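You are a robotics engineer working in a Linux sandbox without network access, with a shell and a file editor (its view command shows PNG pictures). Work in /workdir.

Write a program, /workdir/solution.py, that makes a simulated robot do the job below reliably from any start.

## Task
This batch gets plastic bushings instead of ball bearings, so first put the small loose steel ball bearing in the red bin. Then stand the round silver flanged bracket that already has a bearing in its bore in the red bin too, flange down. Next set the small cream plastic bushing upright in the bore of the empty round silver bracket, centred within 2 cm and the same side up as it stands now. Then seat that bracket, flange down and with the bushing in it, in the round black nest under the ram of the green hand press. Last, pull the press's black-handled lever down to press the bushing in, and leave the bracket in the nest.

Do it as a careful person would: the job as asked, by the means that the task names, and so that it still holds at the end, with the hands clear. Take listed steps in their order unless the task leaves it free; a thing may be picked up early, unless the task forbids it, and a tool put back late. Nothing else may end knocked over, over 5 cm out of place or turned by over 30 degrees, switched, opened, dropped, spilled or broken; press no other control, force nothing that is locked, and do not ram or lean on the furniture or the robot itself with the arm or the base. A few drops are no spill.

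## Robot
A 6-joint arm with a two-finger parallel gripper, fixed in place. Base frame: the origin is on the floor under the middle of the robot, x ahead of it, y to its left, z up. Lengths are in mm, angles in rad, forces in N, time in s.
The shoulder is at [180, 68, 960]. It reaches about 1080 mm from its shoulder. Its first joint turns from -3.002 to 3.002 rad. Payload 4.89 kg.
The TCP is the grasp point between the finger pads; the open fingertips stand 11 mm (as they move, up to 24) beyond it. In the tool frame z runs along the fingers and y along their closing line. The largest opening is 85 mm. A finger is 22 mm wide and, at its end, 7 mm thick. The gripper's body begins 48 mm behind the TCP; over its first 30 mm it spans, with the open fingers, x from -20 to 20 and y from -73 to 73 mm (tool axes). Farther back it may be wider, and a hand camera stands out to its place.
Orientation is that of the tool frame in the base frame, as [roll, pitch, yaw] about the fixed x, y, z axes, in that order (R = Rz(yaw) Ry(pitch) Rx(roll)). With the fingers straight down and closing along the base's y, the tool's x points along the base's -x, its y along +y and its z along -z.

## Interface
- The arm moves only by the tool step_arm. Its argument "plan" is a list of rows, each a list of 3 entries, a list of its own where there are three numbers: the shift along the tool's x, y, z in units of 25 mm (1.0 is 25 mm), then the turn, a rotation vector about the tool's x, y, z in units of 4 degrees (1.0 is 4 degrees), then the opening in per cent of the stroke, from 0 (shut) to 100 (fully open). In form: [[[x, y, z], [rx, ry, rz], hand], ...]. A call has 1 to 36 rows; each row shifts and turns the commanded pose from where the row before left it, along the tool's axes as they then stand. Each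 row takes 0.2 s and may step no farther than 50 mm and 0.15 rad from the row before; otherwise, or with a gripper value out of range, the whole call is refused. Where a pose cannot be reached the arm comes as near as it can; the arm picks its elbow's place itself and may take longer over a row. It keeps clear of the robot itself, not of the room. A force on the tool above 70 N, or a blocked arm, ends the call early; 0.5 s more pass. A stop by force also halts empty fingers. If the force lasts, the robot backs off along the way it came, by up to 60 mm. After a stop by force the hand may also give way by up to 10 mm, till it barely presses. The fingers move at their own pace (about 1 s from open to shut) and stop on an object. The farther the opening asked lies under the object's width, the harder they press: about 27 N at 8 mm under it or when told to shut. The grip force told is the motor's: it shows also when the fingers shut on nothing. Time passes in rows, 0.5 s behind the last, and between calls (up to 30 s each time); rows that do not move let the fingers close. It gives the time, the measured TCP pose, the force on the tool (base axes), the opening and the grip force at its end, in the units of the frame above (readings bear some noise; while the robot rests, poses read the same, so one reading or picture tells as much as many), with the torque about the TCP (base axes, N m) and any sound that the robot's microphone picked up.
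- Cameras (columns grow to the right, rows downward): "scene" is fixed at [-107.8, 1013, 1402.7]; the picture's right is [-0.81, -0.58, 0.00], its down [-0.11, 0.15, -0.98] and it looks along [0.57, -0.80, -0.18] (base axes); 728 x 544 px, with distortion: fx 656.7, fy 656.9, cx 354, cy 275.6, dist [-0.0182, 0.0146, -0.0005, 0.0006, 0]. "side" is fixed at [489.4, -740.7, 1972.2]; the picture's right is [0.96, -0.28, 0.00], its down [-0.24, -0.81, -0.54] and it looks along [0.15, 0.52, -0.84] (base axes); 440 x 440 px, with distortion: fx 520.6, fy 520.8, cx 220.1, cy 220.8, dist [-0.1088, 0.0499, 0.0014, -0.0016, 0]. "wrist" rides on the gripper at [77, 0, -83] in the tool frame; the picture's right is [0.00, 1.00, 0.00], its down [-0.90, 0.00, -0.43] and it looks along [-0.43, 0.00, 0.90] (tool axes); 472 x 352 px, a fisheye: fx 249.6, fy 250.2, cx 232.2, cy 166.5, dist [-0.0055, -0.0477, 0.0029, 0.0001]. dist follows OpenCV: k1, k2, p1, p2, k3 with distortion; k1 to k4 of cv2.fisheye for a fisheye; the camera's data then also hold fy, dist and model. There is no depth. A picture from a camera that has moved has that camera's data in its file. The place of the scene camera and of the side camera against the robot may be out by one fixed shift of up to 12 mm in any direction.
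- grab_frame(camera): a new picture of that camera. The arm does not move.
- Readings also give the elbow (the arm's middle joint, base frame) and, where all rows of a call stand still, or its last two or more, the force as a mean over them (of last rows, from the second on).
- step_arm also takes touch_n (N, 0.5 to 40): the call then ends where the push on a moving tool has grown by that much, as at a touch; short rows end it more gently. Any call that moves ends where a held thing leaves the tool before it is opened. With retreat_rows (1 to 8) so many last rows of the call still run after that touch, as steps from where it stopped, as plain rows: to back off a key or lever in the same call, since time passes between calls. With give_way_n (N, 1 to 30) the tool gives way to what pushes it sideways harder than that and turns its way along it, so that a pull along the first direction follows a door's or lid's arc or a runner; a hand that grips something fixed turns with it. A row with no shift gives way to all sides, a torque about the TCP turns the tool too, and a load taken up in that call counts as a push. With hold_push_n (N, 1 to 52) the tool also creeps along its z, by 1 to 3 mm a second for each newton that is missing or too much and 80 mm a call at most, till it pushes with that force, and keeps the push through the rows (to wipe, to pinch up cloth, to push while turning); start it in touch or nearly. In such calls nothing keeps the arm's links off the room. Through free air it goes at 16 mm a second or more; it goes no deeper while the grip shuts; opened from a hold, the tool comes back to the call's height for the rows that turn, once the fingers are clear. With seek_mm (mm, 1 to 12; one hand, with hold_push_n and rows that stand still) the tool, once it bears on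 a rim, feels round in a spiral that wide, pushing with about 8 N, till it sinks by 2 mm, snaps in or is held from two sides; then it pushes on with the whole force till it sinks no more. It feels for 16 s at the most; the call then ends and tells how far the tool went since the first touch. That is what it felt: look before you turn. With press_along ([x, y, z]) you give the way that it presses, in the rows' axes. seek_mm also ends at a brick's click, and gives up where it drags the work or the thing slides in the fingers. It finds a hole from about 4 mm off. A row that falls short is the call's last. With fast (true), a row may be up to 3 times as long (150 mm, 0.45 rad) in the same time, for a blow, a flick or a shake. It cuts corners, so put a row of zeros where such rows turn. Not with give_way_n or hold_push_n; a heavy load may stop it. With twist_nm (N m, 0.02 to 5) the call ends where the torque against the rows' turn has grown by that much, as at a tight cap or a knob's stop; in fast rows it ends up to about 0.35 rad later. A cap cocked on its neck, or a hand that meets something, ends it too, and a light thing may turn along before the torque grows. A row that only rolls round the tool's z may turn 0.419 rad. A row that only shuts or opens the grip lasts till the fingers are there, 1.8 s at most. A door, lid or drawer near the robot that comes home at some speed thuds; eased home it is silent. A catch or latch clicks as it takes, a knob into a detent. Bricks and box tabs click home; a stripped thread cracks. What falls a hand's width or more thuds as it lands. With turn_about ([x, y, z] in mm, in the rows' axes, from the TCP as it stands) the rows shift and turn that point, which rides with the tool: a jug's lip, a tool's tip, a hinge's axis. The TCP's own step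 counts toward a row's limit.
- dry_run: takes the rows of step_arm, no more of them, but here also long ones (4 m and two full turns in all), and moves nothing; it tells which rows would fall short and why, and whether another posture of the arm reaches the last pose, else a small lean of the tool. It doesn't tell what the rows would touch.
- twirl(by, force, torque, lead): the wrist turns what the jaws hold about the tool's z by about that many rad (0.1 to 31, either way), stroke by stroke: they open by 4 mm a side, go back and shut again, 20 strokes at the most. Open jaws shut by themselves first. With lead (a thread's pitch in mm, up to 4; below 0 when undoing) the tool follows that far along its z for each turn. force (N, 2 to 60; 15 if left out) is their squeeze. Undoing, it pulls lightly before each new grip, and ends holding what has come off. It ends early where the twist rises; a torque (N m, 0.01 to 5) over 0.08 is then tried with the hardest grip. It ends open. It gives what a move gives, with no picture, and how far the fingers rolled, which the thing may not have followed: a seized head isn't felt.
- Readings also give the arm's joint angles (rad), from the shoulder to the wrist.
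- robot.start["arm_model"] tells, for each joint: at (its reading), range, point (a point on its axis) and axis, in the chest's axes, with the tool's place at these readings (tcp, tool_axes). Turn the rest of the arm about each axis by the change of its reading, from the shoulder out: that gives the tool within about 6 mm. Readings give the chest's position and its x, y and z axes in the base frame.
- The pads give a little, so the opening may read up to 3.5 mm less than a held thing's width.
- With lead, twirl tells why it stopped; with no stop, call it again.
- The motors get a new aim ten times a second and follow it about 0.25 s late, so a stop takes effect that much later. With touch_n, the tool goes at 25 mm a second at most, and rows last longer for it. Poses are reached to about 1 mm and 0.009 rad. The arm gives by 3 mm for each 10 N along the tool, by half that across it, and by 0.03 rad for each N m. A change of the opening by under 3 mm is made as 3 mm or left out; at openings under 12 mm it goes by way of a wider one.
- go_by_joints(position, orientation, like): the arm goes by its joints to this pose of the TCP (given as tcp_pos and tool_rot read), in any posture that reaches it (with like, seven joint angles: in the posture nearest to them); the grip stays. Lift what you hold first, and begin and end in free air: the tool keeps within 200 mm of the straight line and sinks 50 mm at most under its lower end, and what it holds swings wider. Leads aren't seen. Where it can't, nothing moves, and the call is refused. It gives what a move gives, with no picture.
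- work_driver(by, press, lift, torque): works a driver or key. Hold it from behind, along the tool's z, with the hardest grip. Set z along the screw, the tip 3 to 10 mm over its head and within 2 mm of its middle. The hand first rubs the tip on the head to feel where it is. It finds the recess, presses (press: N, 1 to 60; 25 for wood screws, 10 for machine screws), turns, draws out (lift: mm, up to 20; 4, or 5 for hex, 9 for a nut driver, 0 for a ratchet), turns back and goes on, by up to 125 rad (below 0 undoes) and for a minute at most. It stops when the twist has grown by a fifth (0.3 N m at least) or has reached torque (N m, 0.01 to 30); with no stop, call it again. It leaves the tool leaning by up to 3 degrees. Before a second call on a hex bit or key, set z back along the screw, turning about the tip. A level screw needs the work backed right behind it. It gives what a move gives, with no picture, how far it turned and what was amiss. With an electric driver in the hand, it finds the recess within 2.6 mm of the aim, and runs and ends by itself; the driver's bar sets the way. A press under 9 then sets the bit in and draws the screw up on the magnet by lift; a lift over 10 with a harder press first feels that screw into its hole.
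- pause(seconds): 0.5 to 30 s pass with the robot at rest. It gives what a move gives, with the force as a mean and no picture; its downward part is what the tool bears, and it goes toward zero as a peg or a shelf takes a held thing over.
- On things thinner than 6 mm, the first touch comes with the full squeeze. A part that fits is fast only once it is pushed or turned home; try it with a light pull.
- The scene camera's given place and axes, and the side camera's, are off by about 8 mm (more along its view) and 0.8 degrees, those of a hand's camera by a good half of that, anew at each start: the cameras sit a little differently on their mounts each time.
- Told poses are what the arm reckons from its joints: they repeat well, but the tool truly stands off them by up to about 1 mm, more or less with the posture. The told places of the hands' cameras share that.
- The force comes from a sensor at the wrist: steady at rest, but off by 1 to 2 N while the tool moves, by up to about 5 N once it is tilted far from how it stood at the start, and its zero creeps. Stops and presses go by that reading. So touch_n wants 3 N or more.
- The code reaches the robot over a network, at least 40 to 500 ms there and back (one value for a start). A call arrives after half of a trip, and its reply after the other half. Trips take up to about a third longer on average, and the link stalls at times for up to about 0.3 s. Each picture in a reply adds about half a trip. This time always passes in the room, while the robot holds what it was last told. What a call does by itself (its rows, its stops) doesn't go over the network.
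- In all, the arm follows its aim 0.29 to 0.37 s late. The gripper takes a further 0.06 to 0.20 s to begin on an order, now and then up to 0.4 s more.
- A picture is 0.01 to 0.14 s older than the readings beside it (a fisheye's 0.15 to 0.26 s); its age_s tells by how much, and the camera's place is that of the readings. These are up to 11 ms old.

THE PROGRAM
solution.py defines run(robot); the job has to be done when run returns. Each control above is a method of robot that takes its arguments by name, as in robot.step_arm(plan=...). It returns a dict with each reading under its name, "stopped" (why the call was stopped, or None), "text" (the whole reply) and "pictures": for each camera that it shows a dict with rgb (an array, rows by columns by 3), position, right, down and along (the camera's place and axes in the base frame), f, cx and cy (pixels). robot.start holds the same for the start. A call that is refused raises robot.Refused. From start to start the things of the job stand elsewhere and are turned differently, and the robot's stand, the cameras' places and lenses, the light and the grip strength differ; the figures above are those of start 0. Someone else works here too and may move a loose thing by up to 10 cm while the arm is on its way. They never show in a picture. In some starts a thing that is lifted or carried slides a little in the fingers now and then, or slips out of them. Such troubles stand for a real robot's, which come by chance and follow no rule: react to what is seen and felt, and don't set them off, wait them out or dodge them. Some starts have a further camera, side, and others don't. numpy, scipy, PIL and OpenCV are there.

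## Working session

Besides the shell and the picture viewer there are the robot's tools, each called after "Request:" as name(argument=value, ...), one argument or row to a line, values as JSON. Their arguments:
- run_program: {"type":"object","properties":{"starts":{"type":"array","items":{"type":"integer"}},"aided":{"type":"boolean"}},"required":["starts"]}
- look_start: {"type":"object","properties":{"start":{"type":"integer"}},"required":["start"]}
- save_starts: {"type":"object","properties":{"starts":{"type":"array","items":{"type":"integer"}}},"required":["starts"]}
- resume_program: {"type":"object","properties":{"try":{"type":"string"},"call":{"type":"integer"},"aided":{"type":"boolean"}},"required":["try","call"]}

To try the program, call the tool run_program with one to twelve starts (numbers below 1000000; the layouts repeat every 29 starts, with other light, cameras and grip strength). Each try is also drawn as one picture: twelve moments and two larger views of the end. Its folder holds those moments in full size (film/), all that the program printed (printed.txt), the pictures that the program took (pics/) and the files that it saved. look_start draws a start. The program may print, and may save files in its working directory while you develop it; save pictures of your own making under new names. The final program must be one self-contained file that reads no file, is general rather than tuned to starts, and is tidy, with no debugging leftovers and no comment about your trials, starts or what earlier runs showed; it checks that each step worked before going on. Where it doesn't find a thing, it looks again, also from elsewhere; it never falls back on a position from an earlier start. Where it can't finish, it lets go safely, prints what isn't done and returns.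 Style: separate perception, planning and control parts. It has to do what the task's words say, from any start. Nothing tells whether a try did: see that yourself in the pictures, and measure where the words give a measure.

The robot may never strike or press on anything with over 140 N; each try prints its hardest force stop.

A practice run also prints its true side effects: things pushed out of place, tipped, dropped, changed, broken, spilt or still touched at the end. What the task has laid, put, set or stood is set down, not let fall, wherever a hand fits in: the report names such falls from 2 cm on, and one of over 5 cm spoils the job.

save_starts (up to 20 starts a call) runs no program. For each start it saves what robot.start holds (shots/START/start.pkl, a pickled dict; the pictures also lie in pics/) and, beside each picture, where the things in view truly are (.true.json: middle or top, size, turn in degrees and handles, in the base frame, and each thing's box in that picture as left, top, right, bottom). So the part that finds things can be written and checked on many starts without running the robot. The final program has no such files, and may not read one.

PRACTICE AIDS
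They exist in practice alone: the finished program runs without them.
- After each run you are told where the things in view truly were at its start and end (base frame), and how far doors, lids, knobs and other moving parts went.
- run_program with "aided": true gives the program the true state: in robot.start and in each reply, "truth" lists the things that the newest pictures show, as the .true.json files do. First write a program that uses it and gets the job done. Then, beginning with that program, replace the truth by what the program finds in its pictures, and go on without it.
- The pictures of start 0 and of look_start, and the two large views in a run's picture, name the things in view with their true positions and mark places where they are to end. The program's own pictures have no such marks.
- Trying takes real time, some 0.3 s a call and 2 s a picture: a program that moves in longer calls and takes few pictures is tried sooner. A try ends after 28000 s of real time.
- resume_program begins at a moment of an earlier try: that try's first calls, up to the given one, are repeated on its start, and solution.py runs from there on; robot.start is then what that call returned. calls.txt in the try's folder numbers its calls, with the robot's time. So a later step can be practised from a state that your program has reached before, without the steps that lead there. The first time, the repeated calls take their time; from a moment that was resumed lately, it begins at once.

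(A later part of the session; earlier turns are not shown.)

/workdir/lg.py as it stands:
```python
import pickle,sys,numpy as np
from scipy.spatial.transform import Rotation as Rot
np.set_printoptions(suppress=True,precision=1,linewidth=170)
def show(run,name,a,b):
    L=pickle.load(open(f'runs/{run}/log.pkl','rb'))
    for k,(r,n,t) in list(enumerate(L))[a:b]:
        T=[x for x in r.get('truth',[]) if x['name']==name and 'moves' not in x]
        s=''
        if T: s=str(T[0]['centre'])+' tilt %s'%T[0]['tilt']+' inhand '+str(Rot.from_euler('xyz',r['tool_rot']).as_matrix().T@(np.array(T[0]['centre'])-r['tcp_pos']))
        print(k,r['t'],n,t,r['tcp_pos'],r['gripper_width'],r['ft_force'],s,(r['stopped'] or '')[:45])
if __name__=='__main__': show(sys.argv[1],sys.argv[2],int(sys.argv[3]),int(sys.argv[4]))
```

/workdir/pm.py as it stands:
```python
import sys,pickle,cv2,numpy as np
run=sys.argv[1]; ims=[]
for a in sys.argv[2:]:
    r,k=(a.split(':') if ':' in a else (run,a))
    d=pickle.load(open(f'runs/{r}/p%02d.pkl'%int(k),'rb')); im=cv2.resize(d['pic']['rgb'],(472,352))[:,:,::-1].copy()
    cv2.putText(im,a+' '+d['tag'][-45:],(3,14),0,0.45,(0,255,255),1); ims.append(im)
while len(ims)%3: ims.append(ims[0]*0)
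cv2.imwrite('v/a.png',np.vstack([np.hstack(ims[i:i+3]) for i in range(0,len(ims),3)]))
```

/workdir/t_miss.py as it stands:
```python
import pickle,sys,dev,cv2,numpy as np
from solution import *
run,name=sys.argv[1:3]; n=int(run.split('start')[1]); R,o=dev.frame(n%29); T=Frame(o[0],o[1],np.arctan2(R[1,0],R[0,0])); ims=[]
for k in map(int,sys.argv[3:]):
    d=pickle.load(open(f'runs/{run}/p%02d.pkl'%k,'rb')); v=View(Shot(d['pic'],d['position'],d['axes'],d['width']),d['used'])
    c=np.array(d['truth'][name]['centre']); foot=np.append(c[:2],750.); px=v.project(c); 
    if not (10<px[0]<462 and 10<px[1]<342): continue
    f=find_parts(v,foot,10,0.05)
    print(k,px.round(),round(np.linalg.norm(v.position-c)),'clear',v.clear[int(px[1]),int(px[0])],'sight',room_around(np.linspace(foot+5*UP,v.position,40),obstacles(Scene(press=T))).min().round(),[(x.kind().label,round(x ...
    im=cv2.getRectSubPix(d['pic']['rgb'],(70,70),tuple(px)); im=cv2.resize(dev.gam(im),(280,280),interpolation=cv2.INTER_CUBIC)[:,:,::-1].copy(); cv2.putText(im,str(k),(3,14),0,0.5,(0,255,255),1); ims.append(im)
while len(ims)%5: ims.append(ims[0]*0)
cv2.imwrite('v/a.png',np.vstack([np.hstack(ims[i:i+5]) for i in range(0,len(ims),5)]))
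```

Request:
run_program(
  starts=[228,112,226,223,219,232,233,234,235,236,237,238],
  aided=true,
)

```text
start 228: the program ran to its end; ended at 340 s after 145 calls; force stops 0; side effects: none; picture: runs/028_start228/film.png
truly, at the start (base frame, mm): ball bearing middle [784.0, -283.0, 754.0], turned -100.0 degrees; red reject bin middle [950.0, -98.0, 787.0], turned -76.0 degrees; loaded bearing bracket middle [934.0, -266.0, 758.0], turned 60.0 degrees; red reject bin top [950.0, -98.0, 753.0], turned -76.0 degrees; drive coupling middle [660.0, -134.0, 758.0], turned 176.0 degrees; bearing bracket middle [767.0, -20.0, 758.0], turned 106.0 degrees; line press nest top [740.0, -380.0, 800.0], turned -90.0 degrees; line press lever middle [799.0, -434.0, 1265.0], turned to -0.0 degrees (shut 0.0, open 100.0)
truly, at the end (base frame, mm): ball bearing middle [976.0, -114.0, 758.0], turned 3.0 degrees; red reject bin middle [950.0, -98.0, 787.0], turned -76.0 degrees; loaded bearing bracket middle [954.0, -57.0, 762.0], turned -155.0 degrees; red reject bin top [950.0, -98.0, 753.0], turned -76.0 degrees; drive coupling middle [740.0, -382.0, 812.0], turned 130.0 degrees; bearing bracket middle [740.0, -381.0, 808.0], turned 53.0 degrees; line press nest top [740.0, -380.0, 800.0], turned -90.0 degrees; line press lever middle [799.0, -434.0, 1265.0], turned to -0.0 degrees (shut 0.0, open 100.0); line press ram middle [740.0, -380.0, 1025.0], slid to 0.0 (shut 0.0, open 40.0); voltage source power switch middle [936.0, -325.0, 1326.0], turned to -0.0 degrees (shut 0.0, open 50.0)
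truly, parts that move: line press lever turns from 0 (shut) to 100 (open) degrees: -0 at the start, -0 to 92 on the way, -0 at the end; line press ram slides from 0 (shut) to 40 (open) mm: 0 at the start, 0 to 36.8 on the way, 0 at the end; ball bearing slides from 0 (shut) to 6 (open) mm: 0 at the start, 0 to 0 on the way, 0 at the end; voltage source power switch turns from 0 (shut) to 50 (open) degrees: -0 at the start, -0 to -0 on the way, -0 at the end; power meter power switch turns from 0 (shut) to 50 (open) degrees: -0 at the start, -0 to -0 on the way, -0 at the end; voltage source dial turns from 0 (shut) to 240 (open) degrees: 0 at the start, 0 to 0 on the way, 0 at the end
The job is done.

start 112: the program ran to its end; ended at 1365 s after 517 calls; force stops 0; side effects: none; picture: runs/028_start112/film.png
truly, at the start (base frame, mm): ball bearing middle [784.0, -283.0, 754.0], turned -100.0 degrees; red reject bin middle [950.0, -98.0, 787.0], turned -76.0 degrees; loaded bearing bracket middle [934.0, -266.0, 758.0], turned 60.0 degrees; red reject bin top [950.0, -98.0, 753.0], turned -76.0 degrees; drive coupling middle [660.0, -134.0, 758.0], turned 176.0 degrees; bearing bracket middle [767.0, -20.0, 758.0], turned 106.0 degrees; line press nest top [740.0, -380.0, 800.0], turned -90.0 degrees; line press lever middle [799.0, -434.0, 1265.0], turned to -0.0 degrees (shut 0.0, open 100.0)
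truly, at the end (base frame, mm): ball bearing middle [931.0, -18.0, 764.0], turned -151.0 degrees; red reject bin middle [950.0, -98.0, 787.0], turned -75.0 degrees; loaded bearing bracket middle [934.0, -266.0, 758.0], turned 60.0 degrees; red reject bin top [950.0, -98.0, 753.0], turned -75.0 degrees; drive coupling middle [660.0, -134.0, 758.0], turned 176.0 degrees; bearing bracket middle [767.0, -20.0, 758.0], turned 106.0 degrees; line press nest top [740.0, -380.0, 800.0], turned -90.0 degrees; line press lever middle [799.0, -434.0, 1265.0], turned to -0.0 degrees (shut 0.0, open 100.0); line press ram middle [740.0, -380.0, 1025.0], slid to 0.0 (shut 0.0, open 40.0); voltage source power switch middle [936.0, -325.0, 1326.0], turned to -0.0 degrees (shut 0.0, open 50.0)
truly, parts that move: line press lever turns from 0 (shut) to 100 (open) degrees: -0 at the start, -0 to -0 on the way, -0 at the end; line press ram slides from 0 (shut) to 40 (open) mm: 0 at the start, 0 to 0 on the way, 0 at the end; ball bearing slides from 0 (shut) to 6 (open) mm: 0 at the start, 0 to 0 on the way, 0 at the end; voltage source power switch turns from 0 (shut) to 50 (open) degrees: -0 at the start, -0 to -0 on the way, -0 at the end; power meter power switch turns from 0 (shut) to 50 (open) degrees: -0 at the start, -0 to -0 on the way, -0 at the end; voltage source dial turns from 0 (shut) to 240 (open) degrees: 0 at the start, 0 to 0 on the way, 0 at the end
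Trying to put the ball bearing in the bin: the fingers have lost their hold.
Trying to put the ball bearing in the bin: the fingers have lost their hold.
Trying to put the ball bearing in the bin: the ball bearing was not found.
Trying to put the ball bearing in the bin: the hand has no room to reach the ball bearing.
Trying to put the ball bearing in the bin: the hand has no room to reach the ball bearing.
Not done: put the ball bearing in the bin; stand the loaded bracket in the bin; set the bushing in the empty bracket; seat the bracket in the nest; press the bushing in.

start 226: the program ran to its end; ended at 331 s after 147 calls; force stops 0; side effects: none; picture: runs/028_start226/film.png
truly, at the start (base frame, mm): ball bearing middle [641.0, 338.0, 754.0], turned -179.0 degrees; red reject bin middle [650.0, 619.0, 787.0], turned -35.0 degrees; loaded bearing bracket middle [783.0, 511.0, 758.0], turned -98.0 degrees; red reject bin top [650.0, 619.0, 753.0], turned -35.0 degrees; drive coupling middle [484.0, 627.0, 758.0], turned -54.0 degrees; bearing bracket middle [730.0, 402.0, 758.0], turned 148.0 degrees; line press nest top [792.0, 255.0, 800.0], turned -45.0 degrees; line press lever middle [872.0, 258.0, 1265.0], turned to -0.0 degrees (shut 0.0, open 100.0)
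truly, at the end (base frame, mm): ball bearing middle [603.0, 684.0, 758.0], turned -155.0 degrees; red reject bin middle [632.0, 685.0, 787.0], turned -36.0 degrees; loaded bearing bracket middle [657.0, 685.0, 762.0], turned -80.0 degrees; red reject bin top [632.0, 685.0, 753.0], turned -36.0 degrees; drive coupling middle [793.0, 255.0, 812.0], turned -101.0 degrees; bearing bracket middle [790.0, 255.0, 808.0], turned 129.0 degrees; line press nest top [792.0, 255.0, 800.0], turned -45.0 degrees; line press lever middle [872.0, 258.0, 1265.0], turned to -0.0 degrees (shut 0.0, open 100.0); line press ram middle [792.0, 255.0, 1025.0], slid to 0.0 (shut 0.0, open 40.0); voltage source power switch middle [891.0, 432.0, 1326.0], turned to -0.0 degrees (shut 0.0, open 50.0)
truly, parts that move: line press lever turns from 0 (shut) to 100 (open) degrees: -0 at the start, -0 to 91.6 on the way, -0 at the end; line press ram slides from 0 (shut) to 40 (open) mm: 0 at the start, 0 to 36.6 on the way, 0 at the end; ball bearing slides from 0 (shut) to 6 (open) mm: 0 at the start, 0 to 0 on the way, 0 at the end; voltage source power switch turns from 0 (shut) to 50 (open) degrees: -0 at the start, -0 to -0 on the way, -0 at the end; power meter power switch turns from 0 (shut) to 50 (open) degrees: -0 at the start, -0 to -0 on the way, -0 at the end; voltage source dial turns from 0 (shut) to 240 (open) degrees: 0 at the start, 0 to 0 on the way, 0 at the end
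The job is done.

start 223: the program ran to its end; ended at 372 s after 182 calls; force stops 0; side effects: none; picture: runs/028_start223/film.png
truly, at the start (base frame, mm): ball bearing middle [900.0, -157.0, 754.0], turned -174.0 degrees; red reject bin middle [924.0, 8.0, 787.0], turned -152.0 degrees; loaded bearing bracket middle [682.0, -17.0, 758.0], turned -132.0 degrees; red reject bin top [924.0, 8.0, 753.0], turned -152.0 degrees; drive coupling middle [738.0, 56.0, 758.0], turned 169.0 degrees; bearing bracket middle [760.0, 8.0, 758.0], turned -1.0 degrees; line press nest top [740.0, -380.0, 800.0], turned -90.0 degrees; line press lever middle [799.0, -434.0, 1265.0], turned to -0.0 degrees (shut 0.0, open 100.0)
truly, at the end (base frame, mm): ball bearing middle [914.0, -22.0, 758.0], turned -145.0 degrees; red reject bin middle [924.0, 8.0, 787.0], turned -152.0 degrees; loaded bearing bracket middle [934.0, 30.0, 762.0], turned -139.0 degrees; red reject bin top [924.0, 8.0, 753.0], turned -152.0 degrees; drive coupling middle [742.0, -379.0, 812.0], turned -163.0 degrees; bearing bracket middle [740.0, -380.0, 808.0], turned -29.0 degrees; line press nest top [740.0, -380.0, 800.0], turned -90.0 degrees; line press lever middle [799.0, -434.0, 1265.0], turned to -0.0 degrees (shut 0.0, open 100.0); line press ram middle [740.0, -380.0, 1025.0], slid to 0.0 (shut 0.0, open 40.0); voltage source power switch middle [936.0, -325.0, 1326.0], turned to -0.0 degrees (shut 0.0, open 50.0)
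truly, parts that move: line press lever turns from 0 (shut) to 100 (open) degrees: -0 at the start, -0 to 91.5 on the way, -0 at the end; line press ram slides from 0 (shut) to 40 (open) mm: 0 at the start, 0 to 36.6 on the way, 0 at the end; ball bearing slides from 0 (shut) to 6 (open) mm: 0 at the start, 0 to 0 on the way, 0 at the end; voltage source power switch turns from 0 (shut) to 50 (open) degrees: -0 at the start, -0 to -0 on the way, -0 at the end; power meter power switch turns from 0 (shut) to 50 (open) degrees: -0 at the start, -0 to -0 on the way, -0 at the end; voltage source dial turns from 0 (shut) to 240 (open) degrees: 0 at the start, 0 to 0 on the way, 0 at the end
Trying to put the ball bearing in the bin: the fingers have lost their hold.
Trying to seat the bracket in the nest: the fingers have lost their hold.
The job is done.

start 219: the program ran to its end; ended at 428 s after 169 calls; force stops 0; side effects: none; picture: runs/028_start219/film.png
truly, at the start (base frame, mm): ball bearing middle [723.0, -123.0, 754.0], turned 124.0 degrees; red reject bin middle [917.0, -240.0, 787.0], turned -88.0 degrees; loaded bearing bracket middle [743.0, -537.0, 758.0], turned 25.0 degrees; red reject bin top [917.0, -240.0, 753.0], turned -88.0 degrees; drive coupling middle [717.0, 25.0, 758.0], turned -20.0 degrees; bearing bracket middle [792.0, -102.0, 758.0], turned 94.0 degrees; line press nest top [790.0, -430.0, 800.0], turned -90.0 degrees; line press lever middle [849.0, -484.0, 1265.0], turned to -0.0 degrees (shut 0.0, open 100.0)
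truly, at the end (base frame, mm): ball bearing middle [896.0, -217.0, 758.0], turned 122.0 degrees; red reject bin middle [917.0, -240.0, 787.0], turned -88.0 degrees; loaded bearing bracket middle [946.0, -221.0, 762.0], turned -32.0 degrees; red reject bin top [917.0, -240.0, 753.0], turned -88.0 degrees; drive coupling middle [791.0, -428.0, 812.0], turned -67.0 degrees; bearing bracket middle [790.0, -428.0, 808.0], turned 72.0 degrees; line press nest top [790.0, -430.0, 800.0], turned -90.0 degrees; line press lever middle [849.0, -484.0, 1265.0], turned to -0.0 degrees (shut 0.0, open 100.0); line press ram middle [790.0, -430.0, 1025.0], slid to 0.0 (shut 0.0, open 40.0); voltage source power switch middle [986.0, -375.0, 1326.0], turned to -0.0 degrees (shut 0.0, open 50.0)
truly, parts that move: line press lever turns from 0 (shut) to 100 (open) degrees: -0 at the start, -0 to 91.4 on the way, -0 at the end; line press ram slides from 0 (shut) to 40 (open) mm: 0 at the start, 0 to 36.6 on the way, 0 at the end; ball bearing slides from 0 (shut) to 6 (open) mm: 0 at the start, 0 to 0 on the way, 0 at the end; voltage source power switch turns from 0 (shut) to 50 (open) degrees: -0 at the start, -0 to -0 on the way, -0 at the end; power meter power switch turns from 0 (shut) to 50 (open) degrees: -0 at the start, -0 to -0 on the way, -0 at the end; voltage source dial turns from 0 (shut) to 240 (open) degrees: 0 at the start, 0 to 0 on the way, 0 at the end
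The job is done.

start 232: the program ran to its end; ended at 392 s after 166 calls; force stops 0; side effects: none; picture: runs/028_start232/film.png
truly, at the start (base frame, mm): ball bearing middle [925.0, -164.0, 754.0], turned 40.0 degrees; red reject bin middle [909.0, 27.0, 787.0], turned -49.0 degrees; loaded bearing bracket middle [703.0, -221.0, 758.0], turned 66.0 degrees; red reject bin top [909.0, 27.0, 753.0], turned -49.0 degrees; drive coupling middle [793.0, 190.0, 758.0], turned 129.0 degrees; bearing bracket middle [709.0, -33.0, 758.0], turned 88.0 degrees; line press nest top [740.0, -380.0, 800.0], turned -90.0 degrees; line press lever middle [799.0, -434.0, 1265.0], turned to -0.0 degrees (shut 0.0, open 100.0)
truly, at the end (base frame, mm): ball bearing middle [910.0, 59.0, 758.0], turned 55.0 degrees; red reject bin middle [909.0, 27.0, 787.0], turned -49.0 degrees; loaded bearing bracket middle [911.0, 1.0, 762.0], turned 94.0 degrees; red reject bin top [909.0, 27.0, 753.0], turned -49.0 degrees; drive coupling middle [741.0, -379.0, 812.0], turned 89.0 degrees; bearing bracket middle [740.0, -379.0, 808.0], turned 72.0 degrees; line press nest top [740.0, -380.0, 800.0], turned -90.0 degrees; line press lever middle [799.0, -434.0, 1265.0], turned to -0.0 degrees (shut 0.0, open 100.0); line press ram middle [740.0, -380.0, 1025.0], slid to 0.0 (shut 0.0, open 40.0)
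truly, parts that move: line press lever turns from 0 (shut) to 100 (open) degrees: -0 at the start, -0 to 91.6 on the way, -0 at the end; line press ram slides from 0 (shut) to 40 (open) mm: 0 at the start, 0 to 36.6 on the way, 0 at the end; ball bearing slides from 0 (shut) to 6 (open) mm: 0 at the start, 0 to 0 on the way, 0 at the end; voltage source power switch turns from 0 (shut) to 50 (open) degrees: -0 at the start, -0 to -0 on the way, -0 at the end; power meter power switch turns from 0 (shut) to 50 (open) degrees: -0 at the start, -0 to -0 on the way, -0 at the end; voltage source dial turns from 0 (shut) to 240 (open) degrees: 0 at the start, 0 to 0 on the way, 0 at the end
Trying to stand the loaded bracket in the bin: the fingers have lost their hold.
The job is done.

start 233: the program ran to its end; ended at 367 s after 143 calls; force stops 0; side effects: none; picture: runs/028_start233/film.png
truly, at the start (base frame, mm): ball bearing middle [749.0, 3.0, 754.0], turned 89.0 degrees; red reject bin middle [913.0, -70.0, 787.0], turned 154.0 degrees; loaded bearing bracket middle [878.0, -246.0, 758.0], turned 164.0 degrees; red reject bin top [913.0, -70.0, 753.0], turned 154.0 degrees; drive coupling middle [972.0, 140.0, 758.0], turned 111.0 degrees; bearing bracket middle [823.0, 104.0, 758.0], turned 57.0 degrees; line press nest top [790.0, -380.0, 800.0], turned -90.0 degrees; line press lever middle [849.0, -434.0, 1265.0], turned to -0.0 degrees (shut 0.0, open 100.0)
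truly, at the end (base frame, mm): ball bearing middle [883.0, -79.0, 758.0], turned 86.0 degrees; red reject bin middle [913.0, -70.0, 787.0], turned 154.0 degrees; loaded bearing bracket middle [937.0, -67.0, 762.0], turned -145.0 degrees; red reject bin top [913.0, -70.0, 753.0], turned 154.0 degrees; drive coupling middle [791.0, -380.0, 812.0], turned 75.0 degrees; bearing bracket middle [791.0, -380.0, 808.0], turned 17.0 degrees; line press nest top [790.0, -380.0, 800.0], turned -90.0 degrees; line press lever middle [849.0, -434.0, 1265.0], turned to -0.0 degrees (shut 0.0, open 100.0); line press ram middle [790.0, -380.0, 1025.0], slid to 0.0 (shut 0.0, open 40.0); voltage source power switch middle [986.0, -325.0, 1326.0], turned to -0.0 degrees (shut 0.0, open 50.0)
truly, parts that move: line press lever turns from 0 (shut) to 100 (open) degrees: -0 at the start, -0 to 91.9 on the way, -0 at the end; line press ram slides from 0 (shut) to 40 (open) mm: 0 at the start, 0 to 36.8 on the way, 0 at the end; ball bearing slides from 0 (shut) to 6 (open) mm: 0 at the start, 0 to 0 on the way, 0 at the end; voltage source power switch turns from 0 (shut) to 50 (open) degrees: -0 at the start, -0 to -0 on the way, -0 at the end; power meter power switch turns from 0 (shut) to 50 (open) degrees: -0 at the start, -0 to -0 on the way, -0 at the end; voltage source dial turns from 0 (shut) to 240 (open) degrees: 0 at the start, 0 to 0 on the way, 0 at the end
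The job is done.

start 234: the program ran to its end; ended at 366 s after 144 calls; force stops 0; side effects: none; picture: runs/028_start234/film.png
truly, at the start (base frame, mm): ball bearing middle [760.0, -194.0, 754.0], turned 91.0 degrees; red reject bin middle [936.0, 141.0, 787.0], turned 171.0 degrees; loaded bearing bracket middle [816.0, 2.0, 758.0], turned -105.0 degrees; red reject bin top [936.0, 141.0, 753.0], turned 171.0 degrees; drive coupling middle [780.0, 157.0, 758.0], turned -140.0 degrees; bearing bracket middle [716.0, 103.0, 758.0], turned -95.0 degrees; line press nest top [740.0, -380.0, 800.0], turned -90.0 degrees; line press lever middle [799.0, -434.0, 1265.0], turned to -0.0 degrees (shut 0.0, open 100.0)
truly, at the end (base frame, mm): ball bearing middle [916.0, 164.0, 758.0], turned 101.0 degrees; red reject bin middle [936.0, 141.0, 787.0], turned 171.0 degrees; loaded bearing bracket middle [953.0, 125.0, 762.0], turned -89.0 degrees; red reject bin top [936.0, 141.0, 753.0], turned 171.0 degrees; drive coupling middle [740.0, -381.0, 812.0], turned 162.0 degrees; bearing bracket middle [739.0, -380.0, 808.0], turned -142.0 degrees; line press nest top [740.0, -380.0, 800.0], turned -90.0 degrees; line press lever middle [799.0, -434.0, 1265.0], turned to -0.0 degrees (shut 0.0, open 100.0); line press ram middle [740.0, -380.0, 1025.0], slid to 0.0 (shut 0.0, open 40.0); voltage source power switch middle [936.0, -325.0, 1326.0], turned to -0.0 degrees (shut 0.0, open 50.0)
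truly, parts that move: line press lever turns from 0 (shut) to 100 (open) degrees: -0 at the start, -0 to 91.8 on the way, -0 at the end; line press ram slides from 0 (shut) to 40 (open) mm: 0 at the start, 0 to 36.7 on the way, 0 at the end; ball bearing slides from 0 (shut) to 6 (open) mm: 0 at the start, 0 to 0 on the way, 0 at the end; voltage source power switch turns from 0 (shut) to 50 (open) degrees: -0 at the start, -0 to -0 on the way, -0 at the end; power meter power switch turns from 0 (shut) to 50 (open) degrees: -0 at the start, -0 to -0 on the way, -0 at the end; voltage source dial turns from 0 (shut) to 240 (open) degrees: 0 at the start, 0 to 0 on the way, 0 at the end
The job is done.

start 235: the program ran to its end; ended at 355 s after 144 calls; force stops 0; side effects: none; picture: runs/028_start235/film.png
truly, at the start (base frame, mm): ball bearing middle [679.0, -59.0, 754.0], turned -69.0 degrees; red reject bin middle [896.0, 113.0, 787.0], turned -55.0 degrees; loaded bearing bracket middle [858.0, -222.0, 758.0], turned 84.0 degrees; red reject bin top [896.0, 113.0, 753.0], turned -55.0 degrees; drive coupling middle [710.0, 198.0, 758.0], turned 76.0 degrees; bearing bracket middle [940.0, -205.0, 758.0], turned 111.0 degrees; line press nest top [740.0, -380.0, 800.0], turned -90.0 degrees; line press lever middle [799.0, -434.0, 1265.0], turned to -0.0 degrees (shut 0.0, open 100.0)
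truly, at the end (base frame, mm): ball bearing middle [867.0, 121.0, 758.0], turned -51.0 degrees; red reject bin middle [896.0, 113.0, 787.0], turned -55.0 degrees; loaded bearing bracket middle [918.0, 104.0, 762.0], turned 133.0 degrees; red reject bin top [896.0, 113.0, 753.0], turned -55.0 degrees; drive coupling middle [738.0, -382.0, 812.0], turned 46.0 degrees; bearing bracket middle [740.0, -380.0, 808.0], turned 92.0 degrees; line press nest top [740.0, -380.0, 800.0], turned -90.0 degrees; line press lever middle [799.0, -434.0, 1265.0], turned to -0.0 degrees (shut 0.0, open 100.0); line press ram middle [740.0, -380.0, 1025.0], slid to 0.0 (shut 0.0, open 40.0); voltage source power switch middle [936.0, -325.0, 1326.0], turned to -0.0 degrees (shut 0.0, open 50.0)
truly, parts that move: line press lever turns from 0 (shut) to 100 (open) degrees: -0 at the start, -0 to 92.1 on the way, -0 at the end; line press ram slides from 0 (shut) to 40 (open) mm: 0 at the start, 0 to 36.8 on the way, 0 at the end; ball bearing slides from 0 (shut) to 6 (open) mm: 0 at the start, 0 to 0 on the way, 0 at the end; voltage source power switch turns from 0 (shut) to 50 (open) degrees: -0 at the start, -0 to -0 on the way, -0 at the end; power meter power switch turns from 0 (shut) to 50 (open) degrees: -0 at the start, -0 to -0 on the way, -0 at the end; voltage source dial turns from 0 (shut) to 240 (open) degrees: 0 at the start, 0 to 0 on the way, 0 at the end
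The job is done.

start 236: the program ran to its end; ended at 513 s after 206 calls; force stops 0; side effects: none; picture: runs/028_start236/film.png
truly, at the start (base frame, mm): ball bearing middle [787.0, -244.0, 754.0], turned 163.0 degrees; red reject bin middle [923.0, 33.0, 787.0], turned 17.0 degrees; loaded bearing bracket middle [719.0, -247.0, 758.0], turned -2.0 degrees; red reject bin top [923.0, 33.0, 753.0], turned 17.0 degrees; drive coupling middle [748.0, 68.0, 758.0], turned -82.0 degrees; bearing bracket middle [854.0, -251.0, 758.0], turned 141.0 degrees; line press nest top [790.0, -380.0, 800.0], turned -90.0 degrees; line press lever middle [849.0, -434.0, 1265.0], turned to -0.0 degrees (shut 0.0, open 100.0)
truly, at the end (base frame, mm): ball bearing middle [927.0, 97.0, 758.0], turned -167.0 degrees; red reject bin middle [944.0, 124.0, 787.0], turned 16.0 degrees; loaded bearing bracket middle [960.0, 144.0, 762.0], turned 27.0 degrees; red reject bin top [944.0, 124.0, 753.0], turned 16.0 degrees; drive coupling middle [790.0, -380.0, 812.0], turned -83.0 degrees; bearing bracket middle [790.0, -380.0, 808.0], turned 119.0 degrees; line press nest top [790.0, -380.0, 800.0], turned -90.0 degrees; line press lever middle [849.0, -434.0, 1265.0], turned to -0.0 degrees (shut 0.0, open 100.0); line press ram middle [790.0, -380.0, 1025.0], slid to 0.0 (shut 0.0, open 40.0)
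truly, parts that move: line press lever turns from 0 (shut) to 100 (open) degrees: -0 at the start, -0 to 92.3 on the way, -0 at the end; line press ram slides from 0 (shut) to 40 (open) mm: 0 at the start, 0 to 36.9 on the way, 0 at the end; ball bearing slides from 0 (shut) to 6 (open) mm: 0 at the start, 0 to 0 on the way, 0 at the end; voltage source power switch turns from 0 (shut) to 50 (open) degrees: -0 at the start, -0 to -0 on the way, -0 at the end; power meter power switch turns from 0 (shut) to 50 (open) degrees: -0 at the start, -0 to -0 on the way, -0 at the end; voltage source dial turns from 0 (shut) to 240 (open) degrees: 0 at the start, 0 to 0 on the way, 0 at the end
Trying to set the bushing in the empty bracket: the fingers have lost their hold.
The job is done.

start 237: the program ran to its end; ended at 348 s after 149 calls; force stops 0; side effects: none; picture: runs/028_start237/film.png
truly, at the start (base frame, mm): ball bearing middle [784.0, -266.0, 754.0], turned -118.0 degrees; red reject bin middle [938.0, -165.0, 787.0], turned -12.0 degrees; loaded bearing bracket middle [726.0, -226.0, 758.0], turned 107.0 degrees; red reject bin top [938.0, -165.0, 753.0], turned -12.0 degrees; drive coupling middle [757.0, 152.0, 758.0], turned -39.0 degrees; bearing bracket middle [941.0, -31.0, 758.0], turned 24.0 degrees; line press nest top [790.0, -380.0, 800.0], turned -90.0 degrees; line press lever middle [849.0, -434.0, 1265.0], turned to -0.0 degrees (shut 0.0, open 100.0)
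truly, at the end (base frame, mm): ball bearing middle [920.0, -139.0, 758.0], turned -109.0 degrees; red reject bin middle [938.0, -165.0, 787.0], turned -12.0 degrees; loaded bearing bracket middle [956.0, -182.0, 762.0], turned 123.0 degrees; red reject bin top [938.0, -165.0, 753.0], turned -12.0 degrees; drive coupling middle [792.0, -380.0, 812.0], turned -57.0 degrees; bearing bracket middle [790.0, -379.0, 808.0], turned 28.0 degrees; line press nest top [790.0, -380.0, 800.0], turned -90.0 degrees; line press lever middle [849.0, -434.0, 1265.0], turned to -0.0 degrees (shut 0.0, open 100.0); line press ram middle [790.0, -380.0, 1025.0], slid to 0.0 (shut 0.0, open 40.0)
truly, parts that move: line press lever turns from 0 (shut) to 100 (open) degrees: -0 at the start, -0 to 92.1 on the way, -0 at the end; line press ram slides from 0 (shut) to 40 (open) mm: 0 at the start, 0 to 36.8 on the way, 0 at the end; ball bearing slides from 0 (shut) to 6 (open) mm: 0 at the start, 0 to 0 on the way, 0 at the end; power meter power switch turns from 0 (shut) to 50 (open) degrees: -0 at the start, -0 to -0 on the way, -0 at the end; voltage source dial turns from 0 (shut) to 240 (open) degrees: 0 at the start, 0 to 0 on the way, 0 at the end
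The job is done.

start 238: the program ran to its end; ended at 401 s after 169 calls; force stops 0; side effects: none; picture: runs/028_start238/film.png
truly, at the start (base frame, mm): ball bearing middle [711.0, -199.0, 754.0], turned -40.0 degrees; red reject bin middle [925.0, -25.0, 787.0], turned -61.0 degrees; loaded bearing bracket middle [971.0, -320.0, 758.0], turned -173.0 degrees; red reject bin top [925.0, -25.0, 753.0], turned -61.0 degrees; drive coupling middle [780.0, -306.0, 758.0], turned -131.0 degrees; bearing bracket middle [770.0, -220.0, 758.0], turned 163.0 degrees; line press nest top [790.0, -430.0, 800.0], turned -90.0 degrees; line press lever middle [849.0, -484.0, 1265.0], turned to -0.0 degrees (shut 0.0, open 100.0)
truly, at the end (base frame, mm): ball bearing middle [896.0, -13.0, 758.0], turned -23.0 degrees; red reject bin middle [925.0, -25.0, 787.0], turned -61.0 degrees; loaded bearing bracket middle [946.0, -37.0, 762.0], turned -82.0 degrees; red reject bin top [925.0, -25.0, 753.0], turned -61.0 degrees; drive coupling middle [790.0, -430.0, 812.0], turned -146.0 degrees; bearing bracket middle [790.0, -430.0, 808.0], turned 148.0 degrees; line press nest top [790.0, -430.0, 800.0], turned -90.0 degrees; line press lever middle [849.0, -484.0, 1265.0], turned to -0.0 degrees (shut 0.0, open 100.0); line press ram middle [790.0, -430.0, 1025.0], slid to 0.0 (shut 0.0, open 40.0)
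truly, parts that move: line press lever turns from 0 (shut) to 100 (open) degrees: -0 at the start, -0 to 91 on the way, -0 at the end; line press ram slides from 0 (shut) to 40 (open) mm: 0 at the start, 0 to 36.4 on the way, 0 at the end; ball bearing slides from 0 (shut) to 6 (open) mm: 0 at the start, 0 to 0 on the way, 0 at the end; power meter power switch turns from 0 (shut) to 50 (open) degrees: -0 at the start, -0 to -0 on the way, -0 at the end; voltage source dial turns from 0 (shut) to 240 (open) degrees: 0 at the start, 0 to 0 on the way, 0 at the end
Trying to put the ball bearing in the bin: the fingers have lost their hold.
Trying to stand the loaded bracket in the bin: the way down is no longer free.
The job is done.
```

```bash
cd /workdir; sed 's/np.float64//g' runs/028_start112/notes.txt | cut -c1-200 | awk 'NR>8' | grep -v "sight 230 \[\]" | grep -v "sight 115" | cut -c1-170 | head -120; python lg.py 028_start112 "ball bearing" 26 75 | cut -c1-200 | awk '$3>2'
```

```text
20 p9 sight 20 [('loa', 0.48, [0.1, -1.0], [1.5, -5.4])]
22 p10 sight 20 [('bal', 0.69, [-0.2, -0.8], [2.799999952316284, 0.0])]
22 press Frame(x=(739.5786436992898), y=(-380.0365311445087), yaw=(-0.0031816790634603504)) (array([-0.4, -0. ]), (-0.18)) mount [ 3.4 -1.4  0.7] [-0.02 -0.2   0.19] tape
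24 p11 sight 20 [('bal', 0.55, [-0.3, -0.4], [2.200000047683716, 0.0])]
29 p12 sight 12 [('bal', 0.67, [-0.7, -0.4], [2.700000047683716, 0.0])]
33 took ball bearing 21.8 tilt 8
34 STOP put_in_bin/travel/follow/send stopped in row 8: the held thing left the tool; the commande [782.0, -225.7, 838.9]
34 TROUBLE the fingers have lost their hold
38 p13 sight 20 []
40 p14 sight 20 []
42 p15 sight 20 [('bal', 0.7, [0.0, -0.6], [2.799999952316284, 0.0])]
45 p16 sight 12 [('bal', 0.67, [-0.1, -0.7], [2.700000047683716, 0.0])]
49 took ball bearing 20.7 tilt 8
50 STOP put_in_bin/travel/follow/send stopped in row 24: the held thing left the tool; the command [963.9, -115.3, 877.9]
50 TROUBLE the fingers have lost their hold
54 p17 sight 20 []
56 p18 sight 20 []
58 p19 sight 20 []
60 p20 sight 20 []
62 p21 sight 20 []
64 p22 sight 230 [('loa', 0.45, [-0.1, -1.3], ''), ('bra', 0.35, [156.8, -1.8], '')]
66 p23 sight 230 [('loa', 0.45, [0.1, -1.6], ''), ('emp', 0.32, [156.4, 0.6], '')]
68 p24 sight 230 [('bus', 0.64, [0.2, 0.1], ''), ('emp', 0.55, [0.0, -0.1], ''), ('loa', 0.5, [-0.8, -0.6], ''), ('bus', 0.23, [-0.3, -104.2], ''), ('bal', 0.22, [-61.4, 
70 p25 sight 20 []
72 p26 sight 20 []
74 p27 sight 20 []
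76 p28 sight 230 [('bus', 0.71, [0.3, -0.9], ''), ('emp', 0.59, [0.4, -0.5], ''), ('bal', 0.45, [4.5, -4.6, ('TILT', 90)], '')]
78 p29 sight 230 [('emp', 0.62, [0.9, -1.2], '')]
80 p30 sight 230 [('emp', 0.22, [-33.4, -351.7], '')]
82 p31 sight 20 []
84 p32 sight 230 [('bal', 0.25, [-34.5, 435.7, ('TILT', 90)], ''), ('emp', 0.25, [-99.1, 535.4], ''), ('bal', 0.23, [-73.6, 516.7, ('TILT', 90)], '')]
86 p33 sight 20 []
88 p34 sight 20 []
90 p35 sight 20 []
92 p36 sight 230 [('emp', 0.64, [0.3, -0.7], ''), ('emp', 0.29, [271.8, 39.5], ''), ('emp', 0.22, [168.2, -65.8], '')]
94 p37 sight 20 []
96 p38 sight 20 []
98 p39 sight 230 [('emp', 0.56, [0.2, -1.0], ''), ('bus', 0.37, [353.2, 29.8], ''), ('bal', 0.22, [-43.1, -62.0, ('TILT', 90)], '')]
100 p40 sight 20 []
102 p41 sight 20 []
104 p42 sight 230 [('bal', 0.4, [4.2, -261.6, ('TILT', 90)], ''), ('bra', 0.26, [-41.4, -348.2], ''), ('emp', 0.23, [-73.4, -288.2], ''), ('emp', 0.22, [232.2, -259.1], '
106 p43 sight 20 []
108 p44 sight 20 []
110 p45 sight 230 [('emp', 0.27, [52.1, -650.8], ''), ('bal', 0.25, [-121.8, -798.3, ('TILT', 90)], '')]
112 p46 sight 20 []
114 p47 sight 20 []
116 p48 sight 230 [('bus', 0.6, [-0.3, 0.6], ''), ('emp', 0.53, [-0.2, 0.3], ''), ('loa', 0.52, [0.5, -0.4], ''), ('loa', 0.22, [52.7, 103.0], ''), ('emp', 0.22, [31.8, -
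118 p49 sight 20 []
120 p50 sight 230 [('emp', 0.62, [-0.1, 0.1], ''), ('bra', 0.4, [155.9, -3.6], '')]
122 p51 sight 230 [('emp', 0.56, [0.0, -0.7], ''), ('bal', 0.27, [-134.4, 274.5, ('TILT', 90)], ''), ('bal', 0.24, [-191.1, 54.5, ('TILT', 90)], ''), ('emp', 0.22, [143.7
124 p52 sight 20 []
126 p53 sight 20 []
128 p54 sight 20 []
130 p55 sight 20 []
132 p56 sight 20 []
134 p57 sight 20 []
136 p58 sight 230 [('emp', 0.22, [-103.7, -630.1], ''), ('emp', 0.22, [-16.9, -459.1], '')]
138 p59 sight 20 []
140 p60 sight 20 []
142 p61 sight 230 [('bal', 0.26, [-102.7, 470.7, ('TILT', 90)], ''), ('emp', 0.22, [-98.1, 531.6], '')]
144 p62 sight 20 []
146 p63 sight 230 [('bal', 0.29, [-3.3, -2.1, ('TILT', 90)], ''), ('bal', 0.22, [-188.7, 50.1, ('TILT', 90)], '')]
148 p64 sight 230 [('bal', 0.23, [-35.6, -41.1, ('TILT', 90)], '')]
150 p65 sight 20 []
152 p66 sight 230 [('bal', 0.38, [7.1, -261.9, ('TILT', 90)], ''), ('emp', 0.26, [-76.0, -287.5], ''), ('emp', 0.22, [229.0, -264.1], '')]
156 p68 sight 230 [('bus', 0.62, [0.2, -1.7], ''), ('loa', 0.41, [-1.0, -1.6], '')]
158 p69 sight 230 [('bus', 0.62, [0.8, -0.7], ''), ('emp', 0.6, [0.1, -1.6], ''), ('bal', 0.23, [-24.8, -32.8, ('TILT', 90)], '')]
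160 p70 sight 230 [('emp', 0.23, [-13.8, 123.7], '')]
162 p71 sight 20 []
164 p72 sight 230 [('emp', 0.24, [-44.2, -355.4], ''), ('emp', 0.23, [-33.7, -354.1], ''), ('emp', 0.22, [46.9, -503.2], '')]
166 p73 sight 20 []
170 p75 sight 230 [('emp', 0.55, [0.5, -1.2], ''), ('emp', 0.22, [273.4, 312.6], '')]
172 p76 sight 20 []
174 p77 sight 230 [('emp', 0.53, [0.2, -0.9], ''), ('bus', 0.38, [355.4, 19.2], ''), ('bus', 0.28, [235.2, -1.0], '')]
176 p78 sight 20 []
178 p79 sight 230 [('bal', 0.36, [5.3, -261.4, ('TILT', 90)], ''), ('bra', 0.24, [-44.4, -347.8], ''), ('emp', 0.23, [-75.2, -288.2], ''), ('bal', 0.23, [-15.9, -183.6, (
180 p80 sight 20 []
182 TROUBLE the ball bearing was not found
189 p84 LIE ball bearing 3 100 None true 90 [190. 363. 764.] True
196 p87 LIE ball bearing 3 100 None true 90 [190. 363. 764.] True
202 p90 LIE ball bearing 3 100 None true 90 [190. 363. 764.] True
208 p93 LIE ball bearing 3 100 None true 90 [190. 363. 764.] True
215 p96 LIE ball bearing 3 100 None true 90 [190. 363. 764.] True
221 p99 LIE ball bearing 3 100 None true 90 [190. 363. 764.] True
227 p102 LIE ball bearing 3 100 None true 90 [190. 363. 764.] True
233 p105 LIE ball bearing 3 100 None true 90 [190. 363. 764.] True
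240 p108 LIE ball bearing 3 100 None true 90 [190. 363. 764.] True
247 p111 LIE ball bearing 3 100 (45, 0.71, [-83.5, -335.8, ('TILT', 90)]) true 90 [190. 363. 764.] True
253 p114 LIE ball bearing 3 0 None true 90 [190. 363. 764.] True
259 p117 LIE ball bearing 3 100 (90, 0.83, [-29.2, -758.7, ('TILT', 90)]) true 90 [190. 363. 764.] True
263 p119 LIE ball bearing 2 0 (90, 0.74, [-28.1, -758.9, ('TILT', 90)]) true 90 [190. 363. 764.] True
263 TURN None
263 TROUBLE the hand has no room to reach the ball bearing
270 p122 LIE ball bearing 3 100 None true 90 [190. 363. 764.] True
276 p125 LIE ball bearing 3 100 (90, 0.71, [-269.3, -117.3, ('TILT', 90)]) true 90 [190. 363. 764.] True
283 p128 LIE ball bearing 3 0 None true 90 [190. 363. 764.] True
290 p131 LIE ball bearing 3 100 None true 90 [190. 363. 764.] True
296 p134 LIE ball bearing 3 100 None true 90 [190. 363. 764.] True
303 p137 LIE ball bearing 3 100 None true 90 [190. 363. 764.] True
310 p140 LIE ball bearing 3 100 None true 90 [190. 363. 764.] True
317 p143 LIE ball bearing 3 100 None true 90 [190. 363. 764.] True
323 p146 LIE ball bearing 3 100 None true 90 [190. 363. 764.] True
329 p149 LIE ball bearing 3 100 None true 90 [190. 363. 764.] True
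336 p152 LIE ball bearing 3 100 (45, 0.68, [-83.5, -335.2, ('TILT', 90)]) true 90 [190. 363. 764.] True
342 p155 LIE ball bearing 3 0 None true 90 [190. 363. 764.] True
348 p158 LIE ball bearing 3 100 (90, 0.87, [-33.7, -730.1, ('TILT', 90)]) true 90 [190. 363. 764.] True
354 p161 LIE ball bearing 3 0 (90, 0.92, [-34.0, -730.6, ('TILT', 90)]) true 90 [190. 363. 764.] True
354 TURN None
354 TROUBLE the hand has no room to reach the ball bearing
26 83.8 23 7.0 [782.4, -276.8, 872.6] 34.0 [-0.6, -0.1, -0.1] [784.0, -283.0, 754.0] tilt 0 inhand [ 10.    0.6 118.3] 
27 87.8 16 7.0 [782.6, -276.9, 809.8] 34.0 [-0.5, -0.2, 0.3] [784.0, -283.0, 754.0] tilt 0 inhand [ 1.5  0.4 56.1] 
29 90.9 4 None [782.6, -276.9, 809.8] 34.0 [-0.3, -0.2, 0.1] [784.0, -283.0, 754.0] tilt 0 inhand [ 1.5  0.4 56.1] 
30 93.7 10 7.0 [782.5, -276.8, 776.1] 34.0 [-0.3, -0.1, 0.3] [784.0, -283.0, 754.0] tilt 0 inhand [-3.3  0.5 22.8] 
32 97.0 6 None [782.2, -276.8, 790.3] 21.8 [-0.7, -0.3, -0.6] [784.0, -283.0, 768.0] tilt 0 inhand [-3.3  0.8 23. ] 
33 99.4 25 None [782.0, -225.7, 838.9] 0.0 [-0.3, -0.1, -0.5] [784.0, -268.0, 754.0] tilt 0 inhand [-25.8 -18.6  89.4] stopped in row 8: the held thing left the too
36 105.5 13 None [810.5, -231.7, 882.7] 34.0 [0.4, 0.3, 0.0] [784.0, -268.0, 754.0] tilt 0 inhand [ 59.1 -36.5 117.3] 
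38 113.8 17 None [785.0, -257.5, 882.3] 34.0 [-0.8, -0.5, -0.8] [784.0, -268.0, 754.0] tilt 0 inhand [ 22.6  -1.2 126.7] 
40 122.5 17 None [809.3, -269.1, 882.2] 34.0 [0.1, 1.0, -0.1] [784.0, -268.0, 754.0] tilt 0 inhand [ 57.4   1.5 117.4] 
42 132.4 15 None [783.8, -268.2, 873.9] 34.0 [-0.3, -0.1, -0.5] [784.0, -268.0, 754.0] tilt 0 inhand [ 17.2   0.4 118.7] 
43 136.4 16 7.0 [783.9, -268.2, 811.1] 34.0 [-0.4, -0.3, 0.2] [784.0, -268.0, 754.0] tilt 0 inhand [ 8.3  0.2 56.5] 
45 139.6 4 None [783.9, -268.2, 811.1] 34.0 [-0.5, 0.0, 0.2] [784.0, -268.0, 754.0] tilt 0 inhand [ 8.3  0.2 56.5] 
46 142.3 10 7.0 [784.0, -267.8, 777.1] 34.0 [-0.4, -0.3, -0.1] [784.0, -268.0, 754.0] tilt 0 inhand [ 3.1 -0.  22.9] 
48 145.8 6 None [783.9, -268.0, 790.6] 20.7 [-0.6, 0.0, -0.8] [785.0, -268.0, 768.0] tilt 0 inhand [ 2.9  1.1 22.4] 
49 151.5 26 None [963.9, -115.3, 877.9] 0.0 [-0.2, 0.2, 0.1] [936.0, -15.0, 765.0] tilt 89 inhand [ 45.9  99.2 107.9] stopped in row 24: the held thing left the to
52 156.1 5 None [954.8, -115.2, 856.6] 34.0 [0.2, 0.0, 0.0] [931.0, -18.0, 764.0] tilt 90 inhand [23.9 97.4 92.4] 
54 164.2 21 None [953.0, -135.6, 869.4] 34.0 [-0.1, -0.3, -0.7] [931.0, -18.0, 764.0] tilt 90 inhand [ 91.  -78.2 105.1] 
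56 174.0 29 None [1010.6, -167.7, 888.8] 34.0 [0.2, 0.6, 0.4] [931.0, -18.0, 764.0] tilt 90 inhand [163.4 122.9  50.2] 
58 180.6 12 None [953.1, -9.8, 869.6] 34.0 [0.0, -0.2, -0.3] [931.0, -18.0, 764.0] tilt 90 inhand [ 23.2  -2.2 105.7] 
60 186.4 8 None [998.9, -155.6, 871.7] 34.0 [0.3, 0.3, -0.3] [931.0, -18.0, 764.0] tilt 90 inhand [ 94.2 137.7  85.5] 
62 191.9 8 None [883.1, -114.0, 991.2] 34.0 [1.2, 0.5, 0.1] [931.0, -18.0, 764.0] tilt 90 inhand [ 72.7  97.1 220.1] 
66 202.4 8 None [746.8, -228.9, 967.5] 34.0 [0.1, -0.1, -0.2] [931.0, -18.0, 764.0] tilt 90 inhand [-182.6  212.7  203.1] 
68 208.2 7 None [683.6, -237.6, 865.1] 34.0 [0.2, -0.3, 0.3] [931.0, -18.0, 764.0] tilt 90 inhand [-246.   221.3  100.8] 
70 214.4 8 None [769.5, -285.2, 892.2] 34.0 [0.2, 0.5, 0.3] [931.0, -18.0, 764.0] tilt 90 inhand [-49.6 300.8 144.8] 
72 222.8 14 None [702.0, -455.6, 892.3] 34.0 [-0.1, 0.5, 0.5] [931.0, -18.0, 764.0] tilt 90 inhand [-288.8  364.6  209.9] 
74 232.1 19 None [748.4, -39.5, 965.6] 34.0 [-0.5, -0.6, -0.5] [931.0, -18.0, 764.0] tilt 90 inhand [-182.1   22.9  201.9] 
```

```bash
cd /workdir && python t_miss.py 028_start112 "ball bearing" 17 18 19 20 21 22 23 28 63 82 83 84 85 86 87 | cut -c1-150; cp v/a.png v/b.png; python pm.py 028_start112 17 19 82 83 84 28
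```

```text
17 [352. 132.] 205 clear 1 sight 60.0 [('ball bearing', 0.33, {'bal': 1.33, 'bus': 0.0})]
18 [127.  46.] 204 clear 1 sight 60.0 [('ball bearing', 0.26, {'bal': 1.04, 'bus': 0.0})]
20 [226. 126.] 195 clear 1 sight 60.0 [('ball bearing', 0.25, {'bal': 0.99, 'bus': 0.0})]
21 [403.  56.] 215 clear 1 sight 60.0 [('ball bearing', 0.2, {'bal': 0.81, 'bus': 0.0})]
22 [310.  63.] 316 clear 1 sight 60.0 [('empty bracket', 0.26, {'emp': 0.0, 'loa': -1.54, 'bra': -0.22})]
23 [310.  63.] 316 clear 1 sight 60.0 [('empty bracket', 0.26, {'emp': 0.0, 'loa': -1.51, 'bra': -0.72})]
28 [246. 241.] 385 clear 1 sight 60.0 [('ball bearing', 0.39, {'bal': 1.57, 'bus': 0.0})]
63 [179.  58.] 259 clear 1 sight 60.0 [('ball bearing', 0.25, {'bal': 0.99, 'bus': 0.0})]
82 [345.  90.] 232 clear 1 sight 60.0 [('ball bearing', 0.32, {'bal': 1.26, 'bus': 0.0})]
84 [177. 212.] 256 clear 0 sight 60.0 [('bushing', 0.35, {'bal': 0.23, 'bus': 1.39})]
85 [336. 231.] 375 clear 1 sight 60.0 []
87 [ 73. 246.] 358 clear 1 sight 60.0 [('ball bearing', 0.11, {'bal': 0.45, 'bus': 0.0})]
```

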